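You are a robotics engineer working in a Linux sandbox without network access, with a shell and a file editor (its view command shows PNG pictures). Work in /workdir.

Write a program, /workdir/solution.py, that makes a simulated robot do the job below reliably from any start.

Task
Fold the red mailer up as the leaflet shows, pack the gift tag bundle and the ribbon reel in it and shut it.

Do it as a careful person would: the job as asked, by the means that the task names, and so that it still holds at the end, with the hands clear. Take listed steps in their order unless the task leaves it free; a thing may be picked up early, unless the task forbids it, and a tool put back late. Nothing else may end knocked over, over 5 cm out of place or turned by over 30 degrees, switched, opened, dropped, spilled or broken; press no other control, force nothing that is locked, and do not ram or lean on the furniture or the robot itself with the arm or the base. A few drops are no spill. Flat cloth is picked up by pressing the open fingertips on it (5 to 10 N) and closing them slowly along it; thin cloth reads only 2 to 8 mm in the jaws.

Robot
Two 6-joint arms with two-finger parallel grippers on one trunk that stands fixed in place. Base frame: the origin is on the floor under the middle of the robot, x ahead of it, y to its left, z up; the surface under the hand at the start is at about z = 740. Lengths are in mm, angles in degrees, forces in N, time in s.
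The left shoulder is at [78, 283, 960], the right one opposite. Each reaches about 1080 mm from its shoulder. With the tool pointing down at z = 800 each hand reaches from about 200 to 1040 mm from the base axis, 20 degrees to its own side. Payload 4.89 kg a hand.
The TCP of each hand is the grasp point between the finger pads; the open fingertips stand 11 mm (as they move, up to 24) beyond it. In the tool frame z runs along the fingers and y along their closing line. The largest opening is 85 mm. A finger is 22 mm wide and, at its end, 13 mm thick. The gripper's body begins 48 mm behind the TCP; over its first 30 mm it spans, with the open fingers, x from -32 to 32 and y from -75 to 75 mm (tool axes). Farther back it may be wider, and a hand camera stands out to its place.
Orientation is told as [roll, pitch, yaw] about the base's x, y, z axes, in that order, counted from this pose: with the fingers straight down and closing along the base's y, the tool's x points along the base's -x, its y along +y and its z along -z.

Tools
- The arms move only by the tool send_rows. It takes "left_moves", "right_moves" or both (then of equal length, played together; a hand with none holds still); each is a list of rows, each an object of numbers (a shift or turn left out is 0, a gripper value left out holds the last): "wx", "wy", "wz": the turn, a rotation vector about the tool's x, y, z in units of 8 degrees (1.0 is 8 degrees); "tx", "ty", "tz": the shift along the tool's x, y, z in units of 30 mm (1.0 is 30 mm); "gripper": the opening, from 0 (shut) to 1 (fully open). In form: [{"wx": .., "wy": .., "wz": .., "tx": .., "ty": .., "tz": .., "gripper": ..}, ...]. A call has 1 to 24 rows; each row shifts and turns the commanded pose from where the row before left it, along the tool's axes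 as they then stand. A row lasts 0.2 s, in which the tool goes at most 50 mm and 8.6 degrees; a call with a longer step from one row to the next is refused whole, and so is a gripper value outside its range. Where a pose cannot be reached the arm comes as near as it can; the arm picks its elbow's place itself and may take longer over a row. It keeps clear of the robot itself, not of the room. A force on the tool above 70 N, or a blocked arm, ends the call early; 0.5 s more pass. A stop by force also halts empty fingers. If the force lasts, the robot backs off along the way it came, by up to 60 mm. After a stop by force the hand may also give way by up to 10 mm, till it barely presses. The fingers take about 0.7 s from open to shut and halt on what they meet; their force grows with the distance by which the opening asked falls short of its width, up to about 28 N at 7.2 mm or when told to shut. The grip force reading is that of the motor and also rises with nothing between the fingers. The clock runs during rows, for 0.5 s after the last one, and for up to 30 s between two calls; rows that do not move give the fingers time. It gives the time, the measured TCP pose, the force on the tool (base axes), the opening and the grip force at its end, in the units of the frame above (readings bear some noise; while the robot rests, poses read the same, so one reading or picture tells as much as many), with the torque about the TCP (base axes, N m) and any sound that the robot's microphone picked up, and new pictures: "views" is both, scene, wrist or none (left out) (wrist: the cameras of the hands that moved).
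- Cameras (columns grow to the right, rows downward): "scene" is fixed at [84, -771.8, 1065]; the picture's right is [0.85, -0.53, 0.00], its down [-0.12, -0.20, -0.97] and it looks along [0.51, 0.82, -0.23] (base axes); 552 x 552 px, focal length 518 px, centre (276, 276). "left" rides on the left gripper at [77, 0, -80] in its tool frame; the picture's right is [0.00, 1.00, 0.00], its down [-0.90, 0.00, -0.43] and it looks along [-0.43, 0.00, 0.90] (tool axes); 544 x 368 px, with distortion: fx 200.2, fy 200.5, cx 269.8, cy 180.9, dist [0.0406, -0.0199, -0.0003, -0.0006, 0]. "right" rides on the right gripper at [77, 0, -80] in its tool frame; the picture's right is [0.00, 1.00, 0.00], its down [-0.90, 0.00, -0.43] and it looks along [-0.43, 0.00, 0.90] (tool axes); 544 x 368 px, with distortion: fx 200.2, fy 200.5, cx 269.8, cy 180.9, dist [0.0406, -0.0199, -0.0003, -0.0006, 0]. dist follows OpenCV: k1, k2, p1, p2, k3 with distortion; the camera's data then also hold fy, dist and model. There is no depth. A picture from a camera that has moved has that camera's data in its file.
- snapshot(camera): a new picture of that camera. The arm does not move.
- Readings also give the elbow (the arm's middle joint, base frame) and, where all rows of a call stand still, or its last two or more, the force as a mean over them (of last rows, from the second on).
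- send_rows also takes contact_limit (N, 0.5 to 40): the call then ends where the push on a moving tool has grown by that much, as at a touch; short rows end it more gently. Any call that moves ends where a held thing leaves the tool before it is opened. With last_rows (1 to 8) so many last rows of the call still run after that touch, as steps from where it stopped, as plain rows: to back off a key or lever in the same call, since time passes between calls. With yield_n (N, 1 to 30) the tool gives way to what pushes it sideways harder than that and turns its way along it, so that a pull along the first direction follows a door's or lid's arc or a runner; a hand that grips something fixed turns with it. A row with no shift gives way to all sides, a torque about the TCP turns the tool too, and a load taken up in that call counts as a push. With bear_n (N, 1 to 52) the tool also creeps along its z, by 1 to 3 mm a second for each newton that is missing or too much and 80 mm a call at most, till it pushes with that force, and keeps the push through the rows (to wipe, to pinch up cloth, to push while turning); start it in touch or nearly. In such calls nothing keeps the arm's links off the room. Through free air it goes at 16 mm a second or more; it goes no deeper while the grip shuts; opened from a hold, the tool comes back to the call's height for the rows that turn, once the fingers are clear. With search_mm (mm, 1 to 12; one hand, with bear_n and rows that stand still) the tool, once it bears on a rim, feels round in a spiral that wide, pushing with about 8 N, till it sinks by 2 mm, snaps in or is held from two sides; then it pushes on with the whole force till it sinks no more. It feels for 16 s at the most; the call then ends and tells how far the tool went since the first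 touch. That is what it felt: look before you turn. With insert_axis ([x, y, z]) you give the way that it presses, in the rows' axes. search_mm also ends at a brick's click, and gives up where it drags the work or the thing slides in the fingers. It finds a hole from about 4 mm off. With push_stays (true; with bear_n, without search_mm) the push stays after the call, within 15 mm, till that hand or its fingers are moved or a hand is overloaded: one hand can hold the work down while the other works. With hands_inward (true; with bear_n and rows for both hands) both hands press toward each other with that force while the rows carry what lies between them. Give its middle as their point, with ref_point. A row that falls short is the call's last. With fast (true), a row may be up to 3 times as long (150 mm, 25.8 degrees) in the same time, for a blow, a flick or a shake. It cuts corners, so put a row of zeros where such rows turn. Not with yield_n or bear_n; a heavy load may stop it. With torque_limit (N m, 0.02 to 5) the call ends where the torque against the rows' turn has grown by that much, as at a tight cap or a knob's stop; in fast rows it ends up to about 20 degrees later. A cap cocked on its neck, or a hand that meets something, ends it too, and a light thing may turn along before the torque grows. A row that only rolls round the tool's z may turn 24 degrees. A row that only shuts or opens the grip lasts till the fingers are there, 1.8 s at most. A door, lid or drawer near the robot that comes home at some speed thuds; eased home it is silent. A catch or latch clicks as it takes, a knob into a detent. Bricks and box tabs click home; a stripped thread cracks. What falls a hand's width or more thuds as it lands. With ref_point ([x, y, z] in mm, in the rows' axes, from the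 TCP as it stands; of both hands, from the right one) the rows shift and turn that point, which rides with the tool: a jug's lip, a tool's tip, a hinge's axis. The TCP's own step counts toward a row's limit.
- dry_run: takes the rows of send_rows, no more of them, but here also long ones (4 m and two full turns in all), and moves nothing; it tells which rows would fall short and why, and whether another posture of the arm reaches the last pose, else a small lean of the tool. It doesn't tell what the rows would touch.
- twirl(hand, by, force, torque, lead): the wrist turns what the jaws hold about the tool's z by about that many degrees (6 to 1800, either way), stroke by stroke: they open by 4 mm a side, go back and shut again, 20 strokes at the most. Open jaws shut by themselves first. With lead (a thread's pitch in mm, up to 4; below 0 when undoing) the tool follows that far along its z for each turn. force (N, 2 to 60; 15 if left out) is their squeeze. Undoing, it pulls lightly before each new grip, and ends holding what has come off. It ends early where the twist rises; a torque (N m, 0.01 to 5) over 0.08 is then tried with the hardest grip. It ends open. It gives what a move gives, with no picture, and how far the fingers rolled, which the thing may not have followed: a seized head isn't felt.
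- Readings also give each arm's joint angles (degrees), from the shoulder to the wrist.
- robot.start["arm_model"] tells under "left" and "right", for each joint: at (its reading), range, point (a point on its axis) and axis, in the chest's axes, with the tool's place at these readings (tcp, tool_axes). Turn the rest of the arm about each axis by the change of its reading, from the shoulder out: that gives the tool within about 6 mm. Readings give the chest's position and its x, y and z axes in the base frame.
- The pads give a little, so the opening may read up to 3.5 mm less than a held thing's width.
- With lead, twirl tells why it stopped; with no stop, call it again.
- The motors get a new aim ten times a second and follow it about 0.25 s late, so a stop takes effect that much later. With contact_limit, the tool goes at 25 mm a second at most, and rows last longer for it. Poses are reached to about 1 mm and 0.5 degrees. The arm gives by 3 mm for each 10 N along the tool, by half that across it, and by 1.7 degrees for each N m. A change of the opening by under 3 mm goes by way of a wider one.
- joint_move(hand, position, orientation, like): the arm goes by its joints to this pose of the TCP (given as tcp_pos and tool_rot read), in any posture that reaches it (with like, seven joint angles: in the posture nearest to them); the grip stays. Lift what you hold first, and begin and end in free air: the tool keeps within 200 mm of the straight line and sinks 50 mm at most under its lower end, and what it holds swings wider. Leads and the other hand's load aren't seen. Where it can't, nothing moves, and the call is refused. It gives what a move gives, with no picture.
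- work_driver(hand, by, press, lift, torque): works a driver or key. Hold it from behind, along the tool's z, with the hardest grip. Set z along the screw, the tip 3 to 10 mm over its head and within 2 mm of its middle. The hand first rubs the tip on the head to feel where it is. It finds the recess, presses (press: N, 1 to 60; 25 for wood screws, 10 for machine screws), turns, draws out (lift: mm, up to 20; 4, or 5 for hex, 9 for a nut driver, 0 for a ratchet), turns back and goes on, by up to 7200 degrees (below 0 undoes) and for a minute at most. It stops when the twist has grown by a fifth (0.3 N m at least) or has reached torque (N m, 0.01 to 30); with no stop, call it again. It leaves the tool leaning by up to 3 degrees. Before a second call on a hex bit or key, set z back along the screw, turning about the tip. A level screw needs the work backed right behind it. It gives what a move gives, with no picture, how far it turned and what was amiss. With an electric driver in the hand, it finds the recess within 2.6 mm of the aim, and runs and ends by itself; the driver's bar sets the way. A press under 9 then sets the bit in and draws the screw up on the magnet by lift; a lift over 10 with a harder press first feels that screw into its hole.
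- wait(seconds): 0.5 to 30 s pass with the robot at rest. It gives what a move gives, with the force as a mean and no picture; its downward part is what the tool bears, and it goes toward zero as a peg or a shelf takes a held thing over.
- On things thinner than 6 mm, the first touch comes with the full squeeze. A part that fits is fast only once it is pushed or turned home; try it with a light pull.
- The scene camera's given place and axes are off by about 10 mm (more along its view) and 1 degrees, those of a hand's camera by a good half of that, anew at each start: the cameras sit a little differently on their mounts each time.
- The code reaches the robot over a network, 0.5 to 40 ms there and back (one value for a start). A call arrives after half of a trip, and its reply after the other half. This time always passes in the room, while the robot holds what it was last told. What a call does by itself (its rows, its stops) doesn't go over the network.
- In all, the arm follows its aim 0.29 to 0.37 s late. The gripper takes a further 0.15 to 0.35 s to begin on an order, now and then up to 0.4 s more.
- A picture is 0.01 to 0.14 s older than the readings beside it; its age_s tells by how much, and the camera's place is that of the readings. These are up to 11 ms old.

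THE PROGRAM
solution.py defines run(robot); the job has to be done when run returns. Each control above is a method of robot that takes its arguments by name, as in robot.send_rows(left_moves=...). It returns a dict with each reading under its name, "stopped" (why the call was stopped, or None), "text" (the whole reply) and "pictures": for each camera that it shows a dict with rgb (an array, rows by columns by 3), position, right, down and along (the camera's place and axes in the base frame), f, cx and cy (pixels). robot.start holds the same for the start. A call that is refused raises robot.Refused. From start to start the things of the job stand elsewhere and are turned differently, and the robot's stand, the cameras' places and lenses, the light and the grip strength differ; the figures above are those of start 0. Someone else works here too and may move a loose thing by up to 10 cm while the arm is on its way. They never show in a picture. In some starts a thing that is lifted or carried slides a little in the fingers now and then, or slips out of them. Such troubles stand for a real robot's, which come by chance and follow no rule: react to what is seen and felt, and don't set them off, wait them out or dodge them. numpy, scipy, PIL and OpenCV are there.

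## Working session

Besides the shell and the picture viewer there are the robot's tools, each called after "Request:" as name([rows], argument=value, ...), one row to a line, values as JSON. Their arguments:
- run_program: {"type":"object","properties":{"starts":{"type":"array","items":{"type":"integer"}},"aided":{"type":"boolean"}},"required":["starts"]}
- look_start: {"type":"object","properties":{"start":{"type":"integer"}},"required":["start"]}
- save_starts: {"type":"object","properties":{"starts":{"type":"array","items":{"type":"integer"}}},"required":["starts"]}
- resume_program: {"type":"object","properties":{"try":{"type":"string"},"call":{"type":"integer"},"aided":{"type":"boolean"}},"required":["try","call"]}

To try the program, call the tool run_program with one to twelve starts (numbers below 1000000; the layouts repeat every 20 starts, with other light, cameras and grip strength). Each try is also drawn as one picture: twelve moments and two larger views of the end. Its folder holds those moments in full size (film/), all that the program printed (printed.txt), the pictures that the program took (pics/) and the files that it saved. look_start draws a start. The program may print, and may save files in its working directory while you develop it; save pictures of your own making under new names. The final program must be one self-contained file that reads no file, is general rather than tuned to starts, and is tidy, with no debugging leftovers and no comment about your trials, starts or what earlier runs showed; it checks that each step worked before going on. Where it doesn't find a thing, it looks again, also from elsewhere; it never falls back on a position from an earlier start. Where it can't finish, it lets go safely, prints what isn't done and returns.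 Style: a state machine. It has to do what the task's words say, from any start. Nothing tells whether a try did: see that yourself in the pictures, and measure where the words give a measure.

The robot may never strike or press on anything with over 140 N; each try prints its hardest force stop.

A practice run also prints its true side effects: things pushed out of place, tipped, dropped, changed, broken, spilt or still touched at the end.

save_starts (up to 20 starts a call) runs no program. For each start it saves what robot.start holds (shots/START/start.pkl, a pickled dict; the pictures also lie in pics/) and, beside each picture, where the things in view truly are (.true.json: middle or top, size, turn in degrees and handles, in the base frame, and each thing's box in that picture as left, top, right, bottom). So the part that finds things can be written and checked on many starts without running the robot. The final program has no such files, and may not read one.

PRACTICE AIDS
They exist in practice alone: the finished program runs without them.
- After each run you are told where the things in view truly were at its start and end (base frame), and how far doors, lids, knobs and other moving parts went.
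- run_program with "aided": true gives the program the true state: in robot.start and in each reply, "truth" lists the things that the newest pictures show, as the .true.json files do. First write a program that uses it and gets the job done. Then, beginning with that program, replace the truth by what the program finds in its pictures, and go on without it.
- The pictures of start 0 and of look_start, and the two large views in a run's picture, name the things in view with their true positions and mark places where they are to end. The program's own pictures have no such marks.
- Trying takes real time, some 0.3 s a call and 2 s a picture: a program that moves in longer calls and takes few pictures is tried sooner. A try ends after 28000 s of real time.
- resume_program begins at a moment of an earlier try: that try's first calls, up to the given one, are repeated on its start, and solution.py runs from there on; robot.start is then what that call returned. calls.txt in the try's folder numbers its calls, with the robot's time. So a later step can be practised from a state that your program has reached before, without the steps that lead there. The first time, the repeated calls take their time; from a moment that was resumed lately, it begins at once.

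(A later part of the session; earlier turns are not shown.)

```bash
cd /workdir && cat src/b_vision.py
```

```text
# ------------------------------------------------------------------------------------------------ seeing
MAX_SLANT = 1.65  # squared tangent of the widest angle at which the lens model is trusted
MAT = vec(150, 175, 135)


def balanced(rgb):
    """The picture with its brightness and colour cast set so that the green mat has the colour MAT."""
    rgb = np.asarray(rgb, np.float32)
    green = 2 * rgb[..., 1] / (rgb[..., 0] + rgb[..., 2] + 1)
    mat = rgb[(green > 1.07) & (green < 1.25) & (rgb.min(-1) > 70)]
    return rgb * (MAT / np.median(mat, 0)).astype(np.float32) if len(mat) > 3000 else rgb


class View:
    """A hand camera's picture. `mount` (3 shifts in mm, 3 turns in degrees) corrects the camera's given pose."""

    def __init__(self, hand, picture, mount):
        self.hand, self.picture = hand, picture
        self.rgb = balanced(picture["rgb"])
        self.signs = signs(self.rgb[::2, ::2])
        self.remount(mount)

    def remount(self, mount):
        u, _, vt = np.linalg.svd(np.array([self.picture[key] for key in ("right", "down", "along")], float).T)
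        self.position = vec(*self.picture["position"]) + u @ vt @ mount[:3]
        self.axes = u @ vt @ cv2.Rodrigues(np.radians(mount[3:]))[0]

    def project(self, points):
        """Pixels of base-frame points, and whether each is in the picture."""
        c = self.picture
        local = (np.asarray(points, float) - self.position) @ self.axes
        depth = np.maximum(local[..., 2], 1)
        x, y = local[..., 0] / depth, local[..., 1] / depth
        slant = x * x + y * y
        k1, k2, p1, p2, k3 = c.get("dist", np.zeros(5))
        r2 = np.minimum(slant, 2.2)
        radial = 1 + r2 * (k1 + r2 * (k2 + r2 * k3))
        u = c["f"] * (x * radial + 2 * p1 * x * y + p2 * (r2 + 2 * x * x)) + c["cx"]
        v = c.get("fy", c["f"]) * (y * radial + p1 * (r2 + 2 * y * y) + 2 * p2 * x * y) + c["cy"]
        rows, columns = self.rgb.shape[:2]
        seen = (slant < MAX_SLANT) & (u > 1) & (u < columns - 2) & (v > 1) & (v < rows - 2)
        return np.stack([u, v], -1), seen

    def colours(self, pixels):
        return np.stack([map_coordinates(self.rgb[..., i], [pixels[..., 1], pixels[..., 0]], order=1, mode="nearest")
                         for i in range(3)], -1)

    def colours_at(self, points):
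        pixels, seen = self.project(points)
        return self.colours(pixels), seen


def redness(rgb):
    return (rgb[..., 0] - rgb[..., 1]) / (rgb[..., 0] + rgb[..., 1] + 20)


def hue(rgb, red, blue, least=40):
    """Where red and blue, as shares of green, lie within the given bounds and green is at least `least`."""
    r, g, b = np.moveaxis(rgb, -1, 0)
    return (g > least) & (r > red[0] * g) & (r < red[1] * g) & (b > blue[0] * g) & (b < blue[1] * g)


def is_red(rgb):
    return (redness(rgb) > 0.26) & (rgb[..., 2] < 1.1 * rgb[..., 1] + 8)


def is_mat(rgb):
    return hue(rgb, (0.78, 0.92), (0.68, 0.86), 85)


def is_white(rgb, reddest=1.1, least=130):
    r, g, b = np.moveaxis(rgb, -1, 0)
    return hue(rgb, (0.8, reddest), (0.75, 1.1), least) & (r + b > 1.74 * g) & (b < 1.15 * r)


def is_pale(rgb):
    """White, also in the reddish shade inside the box."""
    return is_white(rgb, 1.25, 110)


def is_kraft(rgb):
    return hue(rgb, (1.08, 1.5), (0.42, 0.72), 60)


def is_band(rgb):
    return hue(rgb, (0.3, 0.76), (0.45, 0.82))


def verdicts(rgb, test):
    """1 where the colour passes the test, -1 where it does not, and 0 where it is dark grey, as the fingers are."""
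    return np.where(test(rgb), 1, -1 * ((rgb.max(-1) > 90) | is_red(rgb))).astype(np.float32)


def signs(rgb):
    return np.where(is_red(rgb), 1, np.where(is_mat(rgb), -1, -0.5 * is_white(rgb)))


class Ground:
    """A level grid, on which pictures from several places are laid together."""

    def __init__(self, middle, reach, cell, z):
        self.corner, self.cell = vec(*middle) - reach, cell
        xs, ys = (np.arange(low, high, cell) for low, high in zip(self.corner, vec(*middle) + reach))
        self.points = np.stack([*np.meshgrid(xs, ys, indexing="ij"), np.full((len(xs), len(ys)), z)], -1)

    def votes(self, views, test):
        """Each view's verdicts on the cells that it sees steeply enough to be free of glare."""
        votes = []
        for view in views:
            rgb, seen = view.colours_at(self.points)
            ray = view.position - self.points
            votes.append(verdicts(rgb, test) * (seen & (ray[..., 2] > 0.6 * np.linalg.norm(ray, axis=-1))))
        return np.array(votes)

    def evidence(self, views, test):
        votes = self.votes(views, test)
        return votes.sum(0) / np.maximum(np.abs(votes).sum(0), 1)

    def mask(self, outlines):
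        mask = np.zeros(self.points.shape[:2], np.uint8)
        for outline in outlines:
            cells = (outline[:, :2] - self.corner)[:, ::-1] / self.cell
            cv2.fillPoly(mask, [np.round(cells * 8).astype(np.int32)], 1, shift=3)
        return mask

    def depth(self, mask):
        """How far each cell lies inside the mask, in mm."""
        return np.minimum(cv2.distanceTransform(mask.astype(np.uint8), cv2.DIST_L2, 5), 1e3) * self.cell


def find_shape(views, ground, parts, yaws, rim):
    """Where a flat shape best covers its colours. `parts`: colour test -> outlines; `rim`: their borders' width.

    Returns a score, which is 1 for a perfect match, and the shape's frame."""
    reach = max(np.linalg.norm(outline[:, :2], axis=1).max() for part in parts.values() for outline in part) + rim
    stencil = Ground((0, 0), (np.ceil(reach / ground.cell) + 1e-3) * ground.cell, ground.cell, 0)
    stencil.corner = np.round(stencil.corner / ground.cell) * ground.cell
    layers = {test: cv2.GaussianBlur(ground.evidence(views, test), (0, 0), 0.7) for test in parts}
    best = (-1, None)
    for yaw in yaws:
        score = 0
        for test, outlines in parts.items():
            shape = stencil.mask([outline @ turn("z", yaw).T for outline in outlines]) > 0
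            inner, outer = shape & (stencil.depth(shape) <= rim), ~shape & (stencil.depth(~shape) <= rim)
            kernel = (shape / shape.sum() + inner / inner.sum() - 2 * outer / outer.sum()) / 4 / len(parts)
            score += cv2.filter2D(layers[test], -1, kernel.astype(np.float32), borderType=cv2.BORDER_CONSTANT)
        cell = np.unravel_index(score.argmax(), score.shape)
        if score[cell] > best[0]:
            best = (score[cell], Mailer(*ground.points[cell][:2], TABLE_Z, yaw))
    return best


def polygon(*corners):
    return np.array([(x, y, 0.0) for x, y in corners])


# hold: where along its length (Y) it is taken; lean: how far the hand then leans toward the robot;
# least: the lowest score of its parts that counts as a find.
Item = namedtuple("Item", "title width length height hold lean least parts")
ITEMS = {
    "reel": Item("ribbon reel", 52, 52, 18, 0, 12, 0.6,
                 {is_pale: [polygon(*((26 * cos(a), 26 * sin(a)) for a in range(0, 360, 15)))]}),
    "bundle": Item("gift tag bundle", 44, 80, 16, -18, 0, 0.4,
                   {is_band: [polygon((-22, -26), (22, -26), (22, 10), (-22, 10))],
                    is_kraft: [polygon((-22, -40), (22, -40), (22, -26), (-22, -26)),
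                               polygon((-22, 10), (22, 10), (22, 30), (12, 40), (-12, 40), (-22, 30))]}),
}
WHOLE_TABLE = (620, 0), vec(440, 640)


def find_blank(views):
    """The flat blank's rough pose, or None."""
    parts = {is_red: list(Mailer(0, 0, 0, 0).outlines().values())}
    score, blank = find_shape(views, Ground(*WHOLE_TABLE, 4, TABLE_Z), parts, range(-180, 180, 4), 16)
    return blank if score > 0.5 else None


def find_item(views, name, area=WHOLE_TABLE, cell=3.0):
    """The frame of an item that lies flat, with its Y along the item and away from the robot, or None."""
    item = ITEMS[name]
    yaws = [FACING] if item.width == item.length else np.arange(-180, 180, 3 * cell)
    score, frame = find_shape(views, Ground(*area, cell, TABLE_Z + item.height), item.parts, yaws, 9)
    return frame.but({"yaw": FACING + wrap(2 * (frame["yaw"] - FACING)) / 2}) if score > item.least else None


def footprint(name, frame):
    x, y = ITEMS[name].width / 2, ITEMS[name].length / 2
    return frame.to_world(polygon((-x, -y), (x, -y), (x, y), (-x, y)))


def front_line(ground, mask):
    """The two ends of the longest straight piece of the mask's border toward the robot, or None."""
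    columns = np.flatnonzero(mask.sum(0) > 3)
    if len(columns) < 25:
        return None
    x, y, _ = ground.points[mask.argmax(0)[columns], columns].T
    offsets = x - np.linspace(-0.4, 0.4, 81)[:, None] * y
    fellows = (np.abs(offsets[:, :, None] - offsets[:, None]) < ground.cell).reshape(-1, len(x))
    on_line = np.flatnonzero(fellows[fellows.sum(1).argmax()])
    on_line = max(np.split(on_line, np.flatnonzero(np.diff(y[on_line]) > 90) + 1), key=len)
    ends = y[on_line][[0, -1]]
    return polygon(*zip(np.polyval(np.polyfit(y[on_line], x[on_line], 1), ends) - ground.cell / 2, ends))


class Table:
    """The green mat: how much room each place on it has, its front edge, and the foot of the leaflet."""

    def __init__(self, views, things):
        self.ground = ground = Ground(*WHOLE_TABLE, 4, TABLE_Z)
        x, y, _ = np.moveaxis(ground.points, -1, 0)
        mat = ground.depth((ground.votes(views, is_mat) > 0).any(0)) > 6
        middle = np.flatnonzero(mat.any(0) & (np.abs(y[0]) < 350))
        if not len(middle):
            raise Trouble("the mat was not found")
        self.edge = float(np.percentile(x[mat.argmax(0)[middle], 0], 25)) - 6
        loose = (ground.depth(ground.mask(things) == 0) < 25) & (x > self.edge)
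        self.room = ground.depth(mat | loose)
        white = (ground.evidence(views, is_white) > 0) & ~mat
        self.foot = front_line(ground, white & (x > self.edge + 200) & (x < self.edge + 600) & (np.abs(y) < 440))
        self.back = self.edge + 500 if self.foot is None else self.foot[:, 0].min()

    def snag(self, mailer):
        """A frame on the leaflet's foot where that stands on the mailer or touches it, or None."""
        if self.foot is None:
            return None
        line = np.linspace(*self.foot, 100)
        gaps = self.ground.depth(self.ground.mask(mailer.outlines().values()) == 0)
        near = gaps[tuple(np.round((line[:, :2] - self.ground.corner) / self.ground.cell).astype(int).T)] < 7
        x, y, _ = self.foot[0] - self.foot[1]
        return Mailer(*line[near].mean(0)[:2], TABLE_Z, np.degrees(np.arctan2(y, x))) if near.any() else None


def edge_table():
    """Points along the panels' outlines in the flat blank: panel name, point and outward normal of each."""
    names, points, normals = [], [], []
    for name, (_, _, _, outline) in PANELS.items():
        corners = np.array([(x, y, CARD / 2) for x, y in outline])
        sense = np.sign(cv2.contourArea(corners[:, :2].astype(np.float32), oriented=True))
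        for a, b in zip(corners, np.roll(corners, -1, 0)):
            length = np.linalg.norm(b - a)
            count = int(length / 4)
            for along in (np.arange(count) + 0.5) / max(count, 1):
                point = a + (b - a) * along
                if not (abs(point[0]) > EDGE_X - 1 and abs(point[1]) < 12):
                    names.append(name)
                    points.append(point)
                    normals.append(sense * np.cross(b - a, (0, 0, 1)) / length)
    return np.array(names), np.array(points), np.array(normals)


EDGE_PANELS, EDGE_POINTS, EDGE_NORMALS = edge_table()
EDGES_OF = {name: np.flatnonzero(EDGE_PANELS == name) for name in PANELS}


def edges(mailer):
    """The outline points in the base frame, with their outward normals and their panels' normals."""
    points, outward, faces = np.empty((3, *EDGE_POINTS.shape))
    for name, (R, t) in mailer.frames().items():
        own = EDGES_OF[name]
        points[own], outward[own], faces[own] = EDGE_POINTS[own] @ R.T + t, EDGE_NORMALS[own] @ R.T, R[:, 2]
    return points, outward, faces


DENSE_OUTLINES = {name: np.concatenate([np.linspace(a, b, int(np.linalg.norm(b - a) / 40) + 1, endpoint=False)
                                        for a, b in zip(outline, np.roll(outline, -1, 0))])
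                  for name, outline in Mailer(0, 0, 0, 0).outlines().items()}
OUTLINE_ENDS = np.cumsum([len(outline) for outline in DENSE_OUTLINES.values()])[:-1]


def silhouettes(views, mailer, shrink=1):
    """The mailer's mask in each view, `shrink` times smaller than the picture."""
    points = np.concatenate([DENSE_OUTLINES[name] @ R.T + t for name, (R, t) in mailer.frames().items()])
    for view in views:
        mask = np.zeros(view.rgb[::shrink, ::shrink].shape[:2], np.uint8)
        pixels = np.round(np.clip(view.project(points)[0], -2000, 2000) * 8 / shrink).astype(np.int32)
        for outline in np.split(pixels, OUTLINE_ENDS):
            cv2.fillPoly(mask, [outline], 1, shift=3)
        yield mask


def covered(views, mailer):
    """For each pixel that the mailer would cover: 1 if it is red, -1 if it is mat, and less for other colours."""
    return np.concatenate([view.signs[mask > 0] for view, mask in zip(views, silhouettes(views, mailer, 2))])


def red_share(views, mailer):
    inside = covered(views, mailer)
    return (inside == 1).sum() / ((np.abs(inside) == 1).sum() + 100)


def stray_share(views, mailer):
    """How much of the red on and around the mailer lies outside its silhouette."""
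    near = stray = 0
    for view, mask in zip(views, silhouettes(views, mailer, 2)):
        gaps = cv2.distanceTransform(1 - mask, cv2.DIST_L2, 3)[view.signs == 1]
        near, stray = near + (gaps < 20).sum(), stray + ((gaps > 2) & (gaps < 20)).sum()
    return stray / max(near, 1)


def search_mailer(views, mailer, creases=()):
    """Looks for a pose, and angles of `creases`, that explain the red in the pictures clearly better than `mailer`."""
    area = np.abs(covered(views, mailer)).sum()

    def best_of(first, others, margin=0.0):
        candidates = [first, *others]
        scores = [covered(views, candidate).sum() for candidate in candidates]
        return candidates[np.argmax(scores)] if max(scores) > scores[0] + margin * area else first

    def refolded(best):
        for name in list(creases) * 2:
            best = best_of(best, [best.but({name: angle}) for angle in range(0, 97, 6)], 0.007)
        return best

    shifts = range(-100, 101, 50)
    moved = best_of(mailer, [mailer.but({"x": mailer["x"] + x, "y": mailer["y"] + y}) for x in shifts for y in shifts])
    for size in (24, 24, 24, 12, 12, 12, 6, 6, 6, 3, 3):
        for key, step in (("x", size), ("y", size), ("yaw", size / 2)):
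            moved = best_of(moved, [moved.but({key: moved[key] + way * step}) for way in (-1, 1)])
    return best_of(refolded(mailer), [refolded(moved)], 0.06)


Match = namedtuple("Match", "index lift pixel normal")


def match_edges(view, mailer, reach):
    """Pairs points of the mailer's silhouette with the red border seen within `reach` pixels of each."""
    points, outward, faces = edges(mailer)
    lift = np.sign(((view.position - points) * faces).sum(1))[:, None] * CARD / 2
    points = points + lift * faces
    pixel, seen = view.project(points)
    tangent = view.project(points + np.cross(faces, outward))[0] - pixel
    normal = tangent[:, ::-1] * (1, -1) / (np.linalg.norm(tangent, axis=1)[:, None] + 1e-9)
    normal *= np.sign(((view.project(points + outward)[0] - pixel) * normal).sum(1))[:, None]
    mask, = silhouettes([view], mailer)

    def covered(offset):
        return map_coordinates(mask, (pixel + offset * normal).T[::-1], order=0, mode="nearest") > 0

    index = np.flatnonzero(seen & covered(-3) & ~covered(2) & ~covered(4))
    steps = np.arange(-reach - 3, reach + 3.1, 0.5)
    rgb = view.colours(pixel[index, None] + steps[:, None] * normal[index, None])
    red, each = rgb[..., 0] - rgb[..., 1], np.arange(len(index))
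    drop = (red[:, 4:-8] - red[:, 8:-4]) * (is_red(rgb[:, :-12]) & (redness(rgb[:, 12:]) < 0.1))
    at = (drop * (1 - 0.4 * np.abs(steps[6:-6]) / reach)).argmax(1) + 6
    inside, outside = red[each, at - 6], red[each, at + 6]
    share = sum(red[each, at + k] - outside for k in range(-5, 6)) / np.maximum(inside - outside, 1)
    found = pixel[index] + (steps[at] + (share - 5.5) / 2)[:, None] * normal[index]
    good = (drop[each, at - 6] > 15) & (rgb[each, at + 6, 1] > 1.25 * rgb[each, at - 6, 1] + 8)
    return Match(index[good], lift[index[good]], found[good], normal[index[good]])


def fit_mailer(views, mailer, spread, mounts=None, reaches=(14, 10, 7, 5, 4, 3, 3)):
    """Fits the values named in `spread` (name -> how far it may be off) to the pictures, and `mounts` if given.

    Returns the fitted mailer and the number of edge points that agree with it."""
    keys, hands = list(spread), list(mounts or ())
    start = np.concatenate([[mailer[key] for key in keys], *(mounts[hand] for hand in hands)])
    prior = 1 / np.concatenate([list(spread.values()), [6, 6, 6, 0.7, 0.7, 0.7] * len(hands)])

    def apply(values):
        for hand, mount in zip(hands, values[len(keys):].reshape(-1, 6)):
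            mounts[hand] = mount.copy()
        for view in views if hands else ():
            view.remount(mounts[view.hand])
        return mailer.but(dict(zip(keys, values)))

    def errors(values):
        points, _, faces = edges(apply(values))
        return np.concatenate([((view.project(points[m.index] + m.lift * faces[m.index])[0] - m.pixel) * m.normal).sum(1)
                               for view, m in zip(views, matches)])

    values = start.copy()
    for reach in reaches:
        matches = [match_edges(view, apply(values), reach) for view in views]
        error = errors(values)
        slope = np.stack([(errors(values + 0.01 * unit) - error) / 0.01 for unit in np.eye(len(values))], 1)
        step = np.zeros(len(values))
        for _ in range(8):
            weight = 1 / (1 + ((error + slope @ step) / (reach / 4)) ** 2)
            step = -np.linalg.solve(slope.T @ (slope * weight[:, None]) + np.diag(prior ** 2),
                                    slope.T @ (error * weight) + prior ** 2 * (values - start))
        values = values + step
    agreeing = int((np.abs(errors(values)) < 1.2).sum())
    return apply(values), agreeing
```

```bash
cd /workdir && sed -n 1,460p src/d_job.py
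```

```text
# ------------------------------------------------------------------------------------------------ getting about
WALL = LID_Y - WALL_Y
HIGHEST = TABLE_Z + 245  # fingertips at this height pass over the mailer however it is folded


def heading(hand, degrees):
    """A heading that is given for the right side, mirrored for the left."""
    return degrees if hand == "right" else 180 - degrees


def twist(pose):
    """The heading of the hand's camera in the base frame, 0 to 360: the wrist cannot pass through 0."""
    quaternion = Rotation.from_matrix(pose.axes @ DOWN).as_quat()
    return (np.degrees(2 * np.arctan2(quaternion[2], quaternion[3])) + 180) % 360


def halfway(a, b):
    upright = turn("z", (twist(a) + twist(b)) / 2 + 180) @ DOWN
    half = Rotation.from_matrix(a.axes.T @ b.axes).as_rotvec() / 2
    axes = upright if abs(twist(a) - twist(b)) > 120 else a.axes @ cv2.Rodrigues(half)[0]
    return Pose((a.position + b.position) / 2, axes, b.opening)


def reach(hand, points):
    """How far places on the table are from the axis of a hand's arm."""
    return np.linalg.norm(points[..., :2] - (60, -420 * SIDE[hand]), axis=-1)


def distance(a, b):
    return np.linalg.norm(a.origin - b.origin)


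class Workplace:
    """What is known about the table and the things on it, and the ways to look at them and move among them."""

    def __init__(self, robot):
        self.arms = Arms(robot)
        self.mounts = {hand: np.zeros(6) for hand in HANDS}
        self.mailer = self.table = None
        self.items = dict.fromkeys(ITEMS)  # name -> the frame in which it lies, or None while that is not known
        self.packed = set()
        self.doubted = []  # the creases that may have changed since they were last seen

    def at(self, point, **options):
        return hand_pose(self.mailer, point, **options)

    def work_spot(self):
        return bench(np.clip(self.table.back - 295, self.table.edge + 50, self.table.edge + 120), 0)

    def ceiling(self):
        return max(outline[:, 2].max() for outline in self.mailer.outlines().values()) + 35

    def travel(self, goals, ceiling=None):
        """Leads each hand through the free air above the mailer to its goal, or along its list of them."""
        paths, ceiling = {}, ceiling or self.ceiling()
        for hand, goal in goals.items():
            self.arms.ease_off(hand)
            goal = [goal] if isinstance(goal, Pose) else goal
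            up, over = (raised(pose, max(0, ceiling - tip_of(pose)[2])) for pose in (self.arms.aim[hand], goal[0]))
            paths[hand] = [up, halfway(up, over), over, *goal]
        self.arms.go(paths, hold=2)
        for hand in goals:
            self.arms.sync(hand)

    def stand_aside(self, hand):
        self.travel({hand: hand_pose(self.work_spot(), (330 * SIDE[hand], 0, 180), opening=WIDEST)})

    def views(self, hands=HANDS):
        return [View(hand, self.arms.picture(hand), self.mounts[hand]) for hand in hands]

    def overview(self, places=((490, 190), (620, 170))):
        """Pictures of the whole table from high up."""
        views = []
        for x, y in places:
            self.travel({hand: hand_pose(bench(x, 0), (y * s, 0, 330), lean=8, toward=90, opening=WIDEST)
                         for hand, s in SIDE.items()}, HIGHEST)
            views += self.views()
        return views

    def locate(self, views, creases=()):
        """Brings the mailer's pose and the angles of `creases` up to date; returns how far it had moved."""
        found = search_mailer(views, self.mailer, creases)
        found = fit_mailer(views, found, {"x": 8, "y": 8, "yaw": 3, **dict.fromkeys(creases, 15)})[0]
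        if red_share(views, found) < 0.8 or stray_share(views, found) > 0.2:
            raise Trouble("the mailer does not look as it should")
        moved, self.mailer = distance(found, self.mailer) + 1.5 * abs(wrap(found["yaw"] - self.mailer["yaw"])), found
        return moved

    def confirm(self, creases=()):
        """Makes sure, from where the hands are, that the mailer is still about where they are heading."""
        if self.locate(self.views(), creases) > 22:
            raise Trouble("the mailer has been moved")

    def approach(self, hand, pose, back):
        """Brings a hand to a pose on the mailer, with a last look from `back` mm short of it."""
        before = self.mailer
        self.travel({hand: backed(pose, back)})
        self.confirm()
        pose = Pose(self.mailer.to_world(before.to_local(pose.position)), self.mailer.axes @ before.axes.T @ pose.axes, pose.opening)
        self.arms.go({hand: [backed(pose, back), pose]}, step=20, hold=2)

    def expect(self, angles):
        self.mailer = self.mailer.but(angles)
        self.doubted += [name for name in angles if name not in self.doubted]

    def inspect(self):
        """Looks at the mailer from two opposite corners and measures the creases that are in doubt."""
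        frame, height = bench(*self.mailer.origin[:2]), max(130, self.ceiling() - TABLE_Z)
        self.travel({hand: hand_pose(frame, (x, y, height), way, 10, way, WIDEST)
                     for hand, x, y, way in (("left", -120, 90, 155), ("right", 125, 0, -50))})
        self.locate(self.views(), self.doubted)
        self.doubted = []

    def survey(self):
        """Finds the flat blank, calibrates the cameras on it, and maps the table."""
        wide = self.overview()
        blank = find_blank(wide) or find_blank(wide + self.overview(((420, 330), (680, 330))))
        if not blank:
            raise Trouble("the flat mailer was not found")
        self.calibrate(wide, blank)
        self.map_table(wide)

    def calibrate(self, wide, blank):
        """Finds how the cameras sit on the hands, from the views `wide` and closer ones of the blank."""
        frame, close = bench(*blank.to_world((0, 50, 0))[:2]), []
        for x, y, camera, lean in ((125, -10, -90, 10), (110, -20, -10, 0)):
            self.arms.go({hand: hand_pose(frame, (x * s, y, 160), heading(hand, camera), lean, 90, WIDEST)
                          for hand, s in SIDE.items()}, hold=2)
            close += self.views()
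        mounts = {hand: np.zeros(6) for hand in HANDS}
        spread = {"x": 20, "y": 20, "yaw": 5, **dict.fromkeys(self.doubted, 5)}
        blank, agreeing = fit_mailer(wide + close, blank, spread, mounts, (20, 14, 10, 7, 5, 4, 3, 3))
        if min(red_share([view], blank) for view in close) < 0.8 or agreeing < 1200:
            raise Trouble("the mailer did not lie still")
        self.mounts, self.mailer = mounts, blank

    def map_table(self, views):
        self.items = {name: find_item(views, name) or self.items[name] for name in ITEMS}
        footprints = [footprint(name, frame) for name, frame in self.items.items() if frame]
        self.table = Table(views, [*self.mailer.outlines().values(), *footprints])

    def look_around(self, places=((490, 190), (620, 170))):
        """Finds the mailer and the items anew."""
        views = self.overview(places)
        try:
            self.locate(views, self.doubted)
        except Trouble:
            self.expect({name: self.mailer[name] for name in ("lid", "flap", "back", "front", "left wing", "right wing")})
            self.locate(views, self.doubted)
        for name in ITEMS.keys() - self.packed:
            self.items[name] = find_item(views, name) or self.items[name]

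    def seek(self, name):
        for places in (((490, 190), (620, 170)), ((420, 330), (680, 330)), ((430, 110), (560, 420))):
            self.look_around(places)
            if self.items[name]:
                return
        raise Trouble(f"the {ITEMS[name].title} was not found")

    def let_go(self, hand, opening=35, back=50):
        self.arms.grip(hand, opening)
        self.arms.go({hand: backed(self.arms.aim[hand], back)})

    def withdraw(self):
        """Lets go of whatever is held, setting an item down first, and lifts both hands clear."""
        arms = self.arms
        for hand in HANDS:
            arms.sync(hand)
            if arms.laden == hand and arms.opening(hand) > arms.aim[hand].opening + 4:
                arms.feel(hand, vec(0, 0, TABLE_Z + 2 - arms.tip(hand)[2]), limit=3, step=4)
            arms.ease_off(hand)
            if arms.opening(hand) > 0.8:
                arms.move({hand: arms.aim[hand]._replace(opening=np.clip(arms.opening(hand) + 16, 45, WIDEST))}, hold=5)
        arms.laden = None
        for hand in HANDS:
            if arms.tip(hand)[2] < HIGHEST - 10:
                clear = backed(arms.aim[hand], 60)
                arms.move({hand: [clear, raised(clear, max(0, HIGHEST - tip_of(clear)[2]))]}, step=25)


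# ------------------------------------------------------------------------------------------------ the two items
WORKING_ROOM = polygon((-228, -120), (228, -120), (228, 110), (170, 260), (-130, 260), (-228, 110))
BY_THE_FRONT_WALL = polygon((-175, -115), (175, -115), (175, 0), (-175, 0))  # too near it for the open hand
ASIDE = 212  # a hand this far to the side of the box's middle is clear of the lid's wings
REEL_PLACE, BUNDLE_PLACE = vec(43, 21), vec(-13, 2)  # in the box, where the lid's wings pass them


def nearer_hand(frame):
    return "left" if frame["y"] > 0 else "right"


def grasp(frame, name, spare=0):
    """The hand on an item that lies in the middle of `frame`, with its length along Y."""
    item = ITEMS[name]
    pose = hand_pose(frame, (0, item.hold, 4 + PAD_X * sin(item.lean)), lean=item.lean, toward=-90, opening=item.width)
    return pose._replace(opening=item.width + spare)


class Packer(Workplace):
    """Moves the items out of the way, and later into the box."""

    def freed(self):
        """The mailer once it has been drawn out from under the leaflet, if it lies there."""
        foot = self.table.snag(self.mailer)
        if not foot:
            return self.mailer
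        depth = max(foot.to_local(outline)[:, 1].max() for outline in self.mailer.outlines().values())
        x, y, _ = self.mailer.origin - (depth + 30) * foot.axes[:, 1]
        return self.mailer.but({"x": x, "y": y})

    def route(self):
        """The mailer's way to the work spot, which keeps it clear of the leaflet."""
        start, goal = self.freed(), self.work_spot()
        route = [start]
        for share in np.linspace(0, 1, 13):
            x, y, _ = start.origin + share * (goal.origin - start.origin)
            stage = start.but({"x": x, "y": y, "yaw": FACING + (1 - share) * wrap(start["yaw"] - FACING)})
            beyond = max(outline[:, 0].max() for outline in stage.outlines().values()) + 20 - self.table.back
            route.append(stage.but({"x": x - max(0, beyond)}))
        return route

    def clearance(self, to_the_end=True):
        """How far each cell of the table is from the room that the mailer and the fingers need for folding.

        Unless `to_the_end`, only the steps count that get the mailer free of the leaflet."""
        stages = [self.mailer, *(stage.but({"front": 86}) for stage in self.route()[:None if to_the_end else 1])]
        zones = [outline for stage in stages for outline in stage.outlines().values()]
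        if to_the_end:
            zones.append(self.work_spot().to_world(WORKING_ROOM))
        if self.snagged():
            zones.append(stages[1].to_world(BY_THE_FRONT_WALL))
        if self.mailer["front"] < 62:
            zones.append(self.mailer.to_world(polygon((-60, -135), (60, -135), (60, 0), (-60, 0))))
        return self.table.ground.depth(self.table.ground.mask(zones) == 0)

    def snagged(self):
        return self.mailer["back"] < 30 and bool(self.table.snag(self.mailer))

    def in_the_way(self, name):
        covered = self.table.ground.mask([footprint(name, self.items[name])]) > 0
        return self.clearance(not self.snagged())[covered].min(initial=99) < 14

    def parking(self, hand, name):
        """The nearest place on the mat where an item is out of the way and the hand can get at it."""
        ground, radius, clearance = self.table.ground, ITEMS[name].length / 2, self.clearance()
        others = [footprint(other, frame) for other, frame in self.items.items() if frame and other != name]
        x, y, _ = np.moveaxis(ground.points, -1, 0)
        cost = np.linalg.norm(ground.points - self.items[name].origin, axis=-1) + 1e5 * ((x > 850) | (y * SIDE[hand] > 0))
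        for room, wanted, weight in ((clearance, radius + 20, 300), (clearance, radius + 28, 20),
                                     (self.table.room, radius, 100), (self.table.room, radius + 40, 4),
                                     (reach(hand, ground.points), 375 if ITEMS[name].lean else 335, 100),
                                     (ground.depth(ground.mask(others) == 0), radius + 60, 30)):
            cost += weight * np.maximum(0, wanted - room)
        return bench(*ground.points[np.unravel_index(cost.argmin(), cost.shape)][:2])

    def clear_away(self, name):
        hand = nearer_hand(self.items[name])
        spot = self.parking(hand, name)
        self.pick(hand, name)
        self.carry(hand, name, [grasp(spot, name)], self.ceiling())
        self.set_down(hand, name, grasp(spot, name))
        self.items[name] = self.sight(hand, name, spot)

    def sight(self, hand, name, spot):
        """Looks down on an item that should be at `spot`, and returns where it is."""
        self.travel({hand: hand_pose(spot, (0, 50, 110), opening=WIDEST)})
        found = find_item(self.views([hand]), name, (spot.origin[:2], 140), 1.5)
        if not found:
            self.items[name] = None
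            raise Trouble(f"the {ITEMS[name].title} is not where it was")
        return found

    def around(self, hand, name):
        """The open hand around an item. Close to the arm's foot, it leans sideways rather than toward that."""
        frame = self.items[name]
        if ITEMS[name].lean and reach(hand, frame.origin) < 375:
            frame = frame.but({"yaw": FACING - 125 * SIDE[hand]})
        return grasp(frame, name, 26)

    def pick(self, hand, name):
        """Takes an item from the table."""
        item, arms = ITEMS[name], self.arms
        self.stand_aside(OTHER[hand])
        self.items[name] = self.sight(hand, name, self.items[name])
        for _ in range(3):
            if self.beside_box(name):
                raise Trouble(f"the {item.title} lies too near the box")
            pose = self.around(hand, name)
            arms.go({hand: [raised(pose, 90), raised(pose, 32)]}, hold=2)
            found = find_item(self.views([hand]), name, (self.items[name].origin[:2], 70), 1.5)
            settled = found and distance(found, self.items[name]) < 6
            self.items[name] = found or self.sight(hand, name, self.items[name])
            if settled:
                break
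        if arms.move({hand: self.around(hand, name)}, step=5, contact_limit=6):
            raise Trouble(f"a finger landed on something beside the {item.title}")
        arms.grip(hand, item.width - 10)
        self.check_hold(hand, name)
        arms.laden, self.items[name] = hand, None

    def carry(self, hand, name, goals, height):
        """Carries the item, with the fingertips at `height`, to over each of the poses `goals`."""
        opening = self.arms.aim[hand].opening
        self.travel({hand: [raised(goal, height - tip_of(goal)[2], opening) for goal in goals]}, height)
        self.check_hold(hand, name)

    def check_hold(self, hand, name):
        if abs(self.arms.opening(hand) - ITEMS[name].width) > 5:
            raise Trouble(f"the {ITEMS[name].title} is not between the fingers")

    def check_level(self, hand, name):
        """Makes sure that the item has not swung down in the fingers: its far end must hide what lies beyond it."""
        item, frame, pose = ITEMS[name], bench(0, 0), self.arms.pose(hand)
        held = grasp(frame, name)
        end = frame.to_world([(x, y - 1.3 * item.hold, item.height) for x in range(-12, 13, 3) for y in range(-6, 7, 3)])
        view, = self.views([hand])
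        rgb, _ = view.colours_at(pose.position + (end - held.position) @ held.axes @ pose.axes.T)
        if (is_mat(rgb) | is_red(rgb)).mean() > 0.5:
            raise Trouble(f"the {item.title} has slid in the fingers")

    def set_down(self, hand, name, goal):
        """Lowers the item to the pose `goal`, or till it rests, and leaves it there."""
        arms = self.arms
        arms.move({hand: raised(goal, -3, arms.aim[hand].opening)}, step=3, contact_limit=3)
        self.check_hold(hand, name)
        if arms.tip(hand)[2] > tip_of(goal)[2] + 25:
            arms.go({hand: raised(arms.aim[hand], 25)})
            raise Trouble(f"the {ITEMS[name].title} met something on its way down")
        arms.laden = None
        arms.go({hand: arms.aim[hand]._replace(opening=ITEMS[name].width + 6)}, hold=3)
        arms.go({hand: raised(arms.aim[hand], 80)}, step=25)

    def side_of(self, name):
        return "right" if self.mailer.to_local(self.items[name].origin)[0] > 0 else "left"

    def in_box(self, name):
        frame = self.items[name]
        return bool(frame) and all(np.abs(self.mailer.to_local(frame.origin)[:2]) < (SIDE_X - 15, WALL_Y - 10))

    def beside_box(self, name):
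        """Whether an item lies so near the standing box that the open hand would meet a wall or a wing."""
        x, y, _ = self.mailer.to_local(self.items[name].origin)
        return self.mailer["back"] > 65 and abs(x) < ASIDE - 15 and -140 < y < 200 and not self.in_box(name)

    def look_in_box(self, hand, name):
        self.travel({hand: self.at((0, 40, HIGHEST - TABLE_Z), opening=WIDEST)})
        views = self.views()
        self.locate(views)
        self.items[name] = find_item([views[HANDS.index(hand)]], name, (self.mailer.origin[:2], 120), 1.5)
        if not self.in_box(name):
            raise Trouble(f"the {ITEMS[name].title} is not in the box")

    def push_reel(self):
        """Pushes the reel into the right rear corner, while the right hand keeps the box from sliding along."""
        start = self.mailer.to_local(self.items["reel"].origin)[:2]
        stops = [self.at((SIDE_X + gap, -4, 25), lean=50, toward=0, offset=(0, PAD_Y)) for gap in (75, 2.5)]
        self.travel({"right": stops})
        way = (REEL_PLACE - start) / np.linalg.norm(REEL_PLACE - start)
        behind = ITEMS["reel"].width / 2 + 12 * abs(way[0]) + 6 * abs(way[1])
        first, last = np.clip(start - (behind + 5) * way, (-42, -32), (44, 24)), REEL_PLACE - (behind - 1) * way
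        path = [self.at((*point, z), lean=15, toward=np.interp(point[0], (-35, 0), (-55, -110)))
                for point, z in ((first, 30), (first, 7), (last, 7), (last - 7 * way, 7), (last - 7 * way, 90))]
        self.travel({"left": path[0]})
        self.arms.move({"left": path[1]}, step=5, contact_limit=5)
        if self.arms.tip("left")[2] > TABLE_Z + 12:
            raise Trouble("there is no room behind the reel")
        self.arms.go({"left": path[2:]}, step=12)
        self.arms.go({"right": stops[0]})

    def put_in(self, hand, name):
        """Brings an item in over a side wall, ahead of the lid and its wings, or back out if something is amiss."""
        def over(x, y):
            return grasp(Mailer(*self.mailer.to_world((x, y, CARD)), self.mailer["yaw"]), name)

        self.pick(hand, name)
        x, y = (3, REEL_PLACE[1]) if name == "reel" else BUNDLE_PLACE
        self.locate(self.views([OTHER[hand]]))
        way = [over(ASIDE * SIDE[hand], -10), over(x, -10), over(x, y)]
        self.carry(hand, name, way[:1], TABLE_Z + WALL + 22)
        self.check_level(hand, name)
        self.carry(hand, name, way[1:], TABLE_Z + WALL + 22)
        try:
            self.check_level(hand, name)
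            self.locate(self.views())
            self.carry(hand, name, [over(x, y)], TABLE_Z + WALL + 18)
            self.set_down(hand, name, over(x, y))
        except Trouble:
            self.carry(hand, name, way[1::-1], TABLE_Z + WALL + 62)
            raise

    def pack(self, name):
        hand = self.side_of(name)
        if self.in_box(name):
            self.stand_aside(OTHER[hand])
        else:
            self.put_in(hand, name)
        self.look_in_box(hand, name)
        for _ in range(2):
            if name == "reel" and np.abs(self.mailer.to_local(self.items[name].origin)[:2] - REEL_PLACE).max() > 6:
                self.stand_aside("left")
                self.push_reel()
                self.look_in_box("left", name)
        self.packed.add(name)


# ------------------------------------------------------------------------------------------------ folding
def pushing(frame, y, z):
    """The shut fingers upright, their flat facing the +Y of `frame` and its lower edge at (`y`, `z`)."""
    return hand_pose(frame, (0, y, z), offset=(-PAD_X, 0))


OVER_THE_TOP = (0, 35), (15, 32), (27, 26), (34, 23)  # the way on which `pushing` folds an upright wall far over


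class Folder(Packer):
    """Folds the mailer's creases. Card springs back, so each is folded well past its right angle and held there."""

    def __init__(self, robot):
        super().__init__(robot)
        self.swept, self.locked = set(), set()  # the ears and the side walls that were felt to go home
        self.lid_pressed = False

    def crease(self, x, y, turned):
        """A frame at a point of the flat blank, turned so that the panel to be folded lies along its -Y."""
        return Mailer(*self.mailer.to_world((x, y, 0)), self.mailer["yaw"] + turned)

    def pry(self, hand, frame, length, bite):
        """Lifts the flat panel along the -Y of `frame` by pressing on its edge and swinging that up.

        Returns how far from the frame's origin the edge was felt, or None if it slipped off the fingers."""
        arms = self.arms

        def at(radius, angle, floor=0):
            return pushing(frame, -radius * cos(angle), radius * sin(angle) + floor)

        arms.go({hand: at(length + 5, 0, 22)}, hold=1)
        arms.feel(hand, vec(0, 0, -28), step=2)
        floor = frame.to_local(arms.tip(hand))[2] + 0.6
        if abs(floor) > 5:
            raise Trouble("the table was not felt beside the card")
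        for depth in (2, 4, 6, 8):
            arms.go({hand: at(length - depth, 0, floor)}, step=3, hold=2)
            push = -arms.force(hand) @ frame.axes[:, 1]
            if push > 3:
                break
        else:
            raise Trouble("the card's edge was not felt")
        edge = -frame.to_local(arms.tip(hand))[1] - PAD_X + 0.1 * push
        arms.go({hand: at(edge + 4, 0, floor)}, hold=2)
        arms.sync(hand)
        path = [at(edge, 0, floor), *(at(edge - bite, angle, floor) for angle in (0, 0, 0, 3, 8, 14, 20, 27, 34, 40))]
        arms.go({hand: path}, hold=3)
        held = -arms.force(hand) @ frame.axes[:, 1] > 1.2
        arms.go({hand: [at(edge + 6, 28), at(edge + 6, 15)]})
        return edge if held else None

    def raise_panel(self, hand, frame, length, angle, then, bites=(3, 4.5, 4)):
        """Raises a panel that stands at `angle` by its edge, and goes on through the points `then`."""
```

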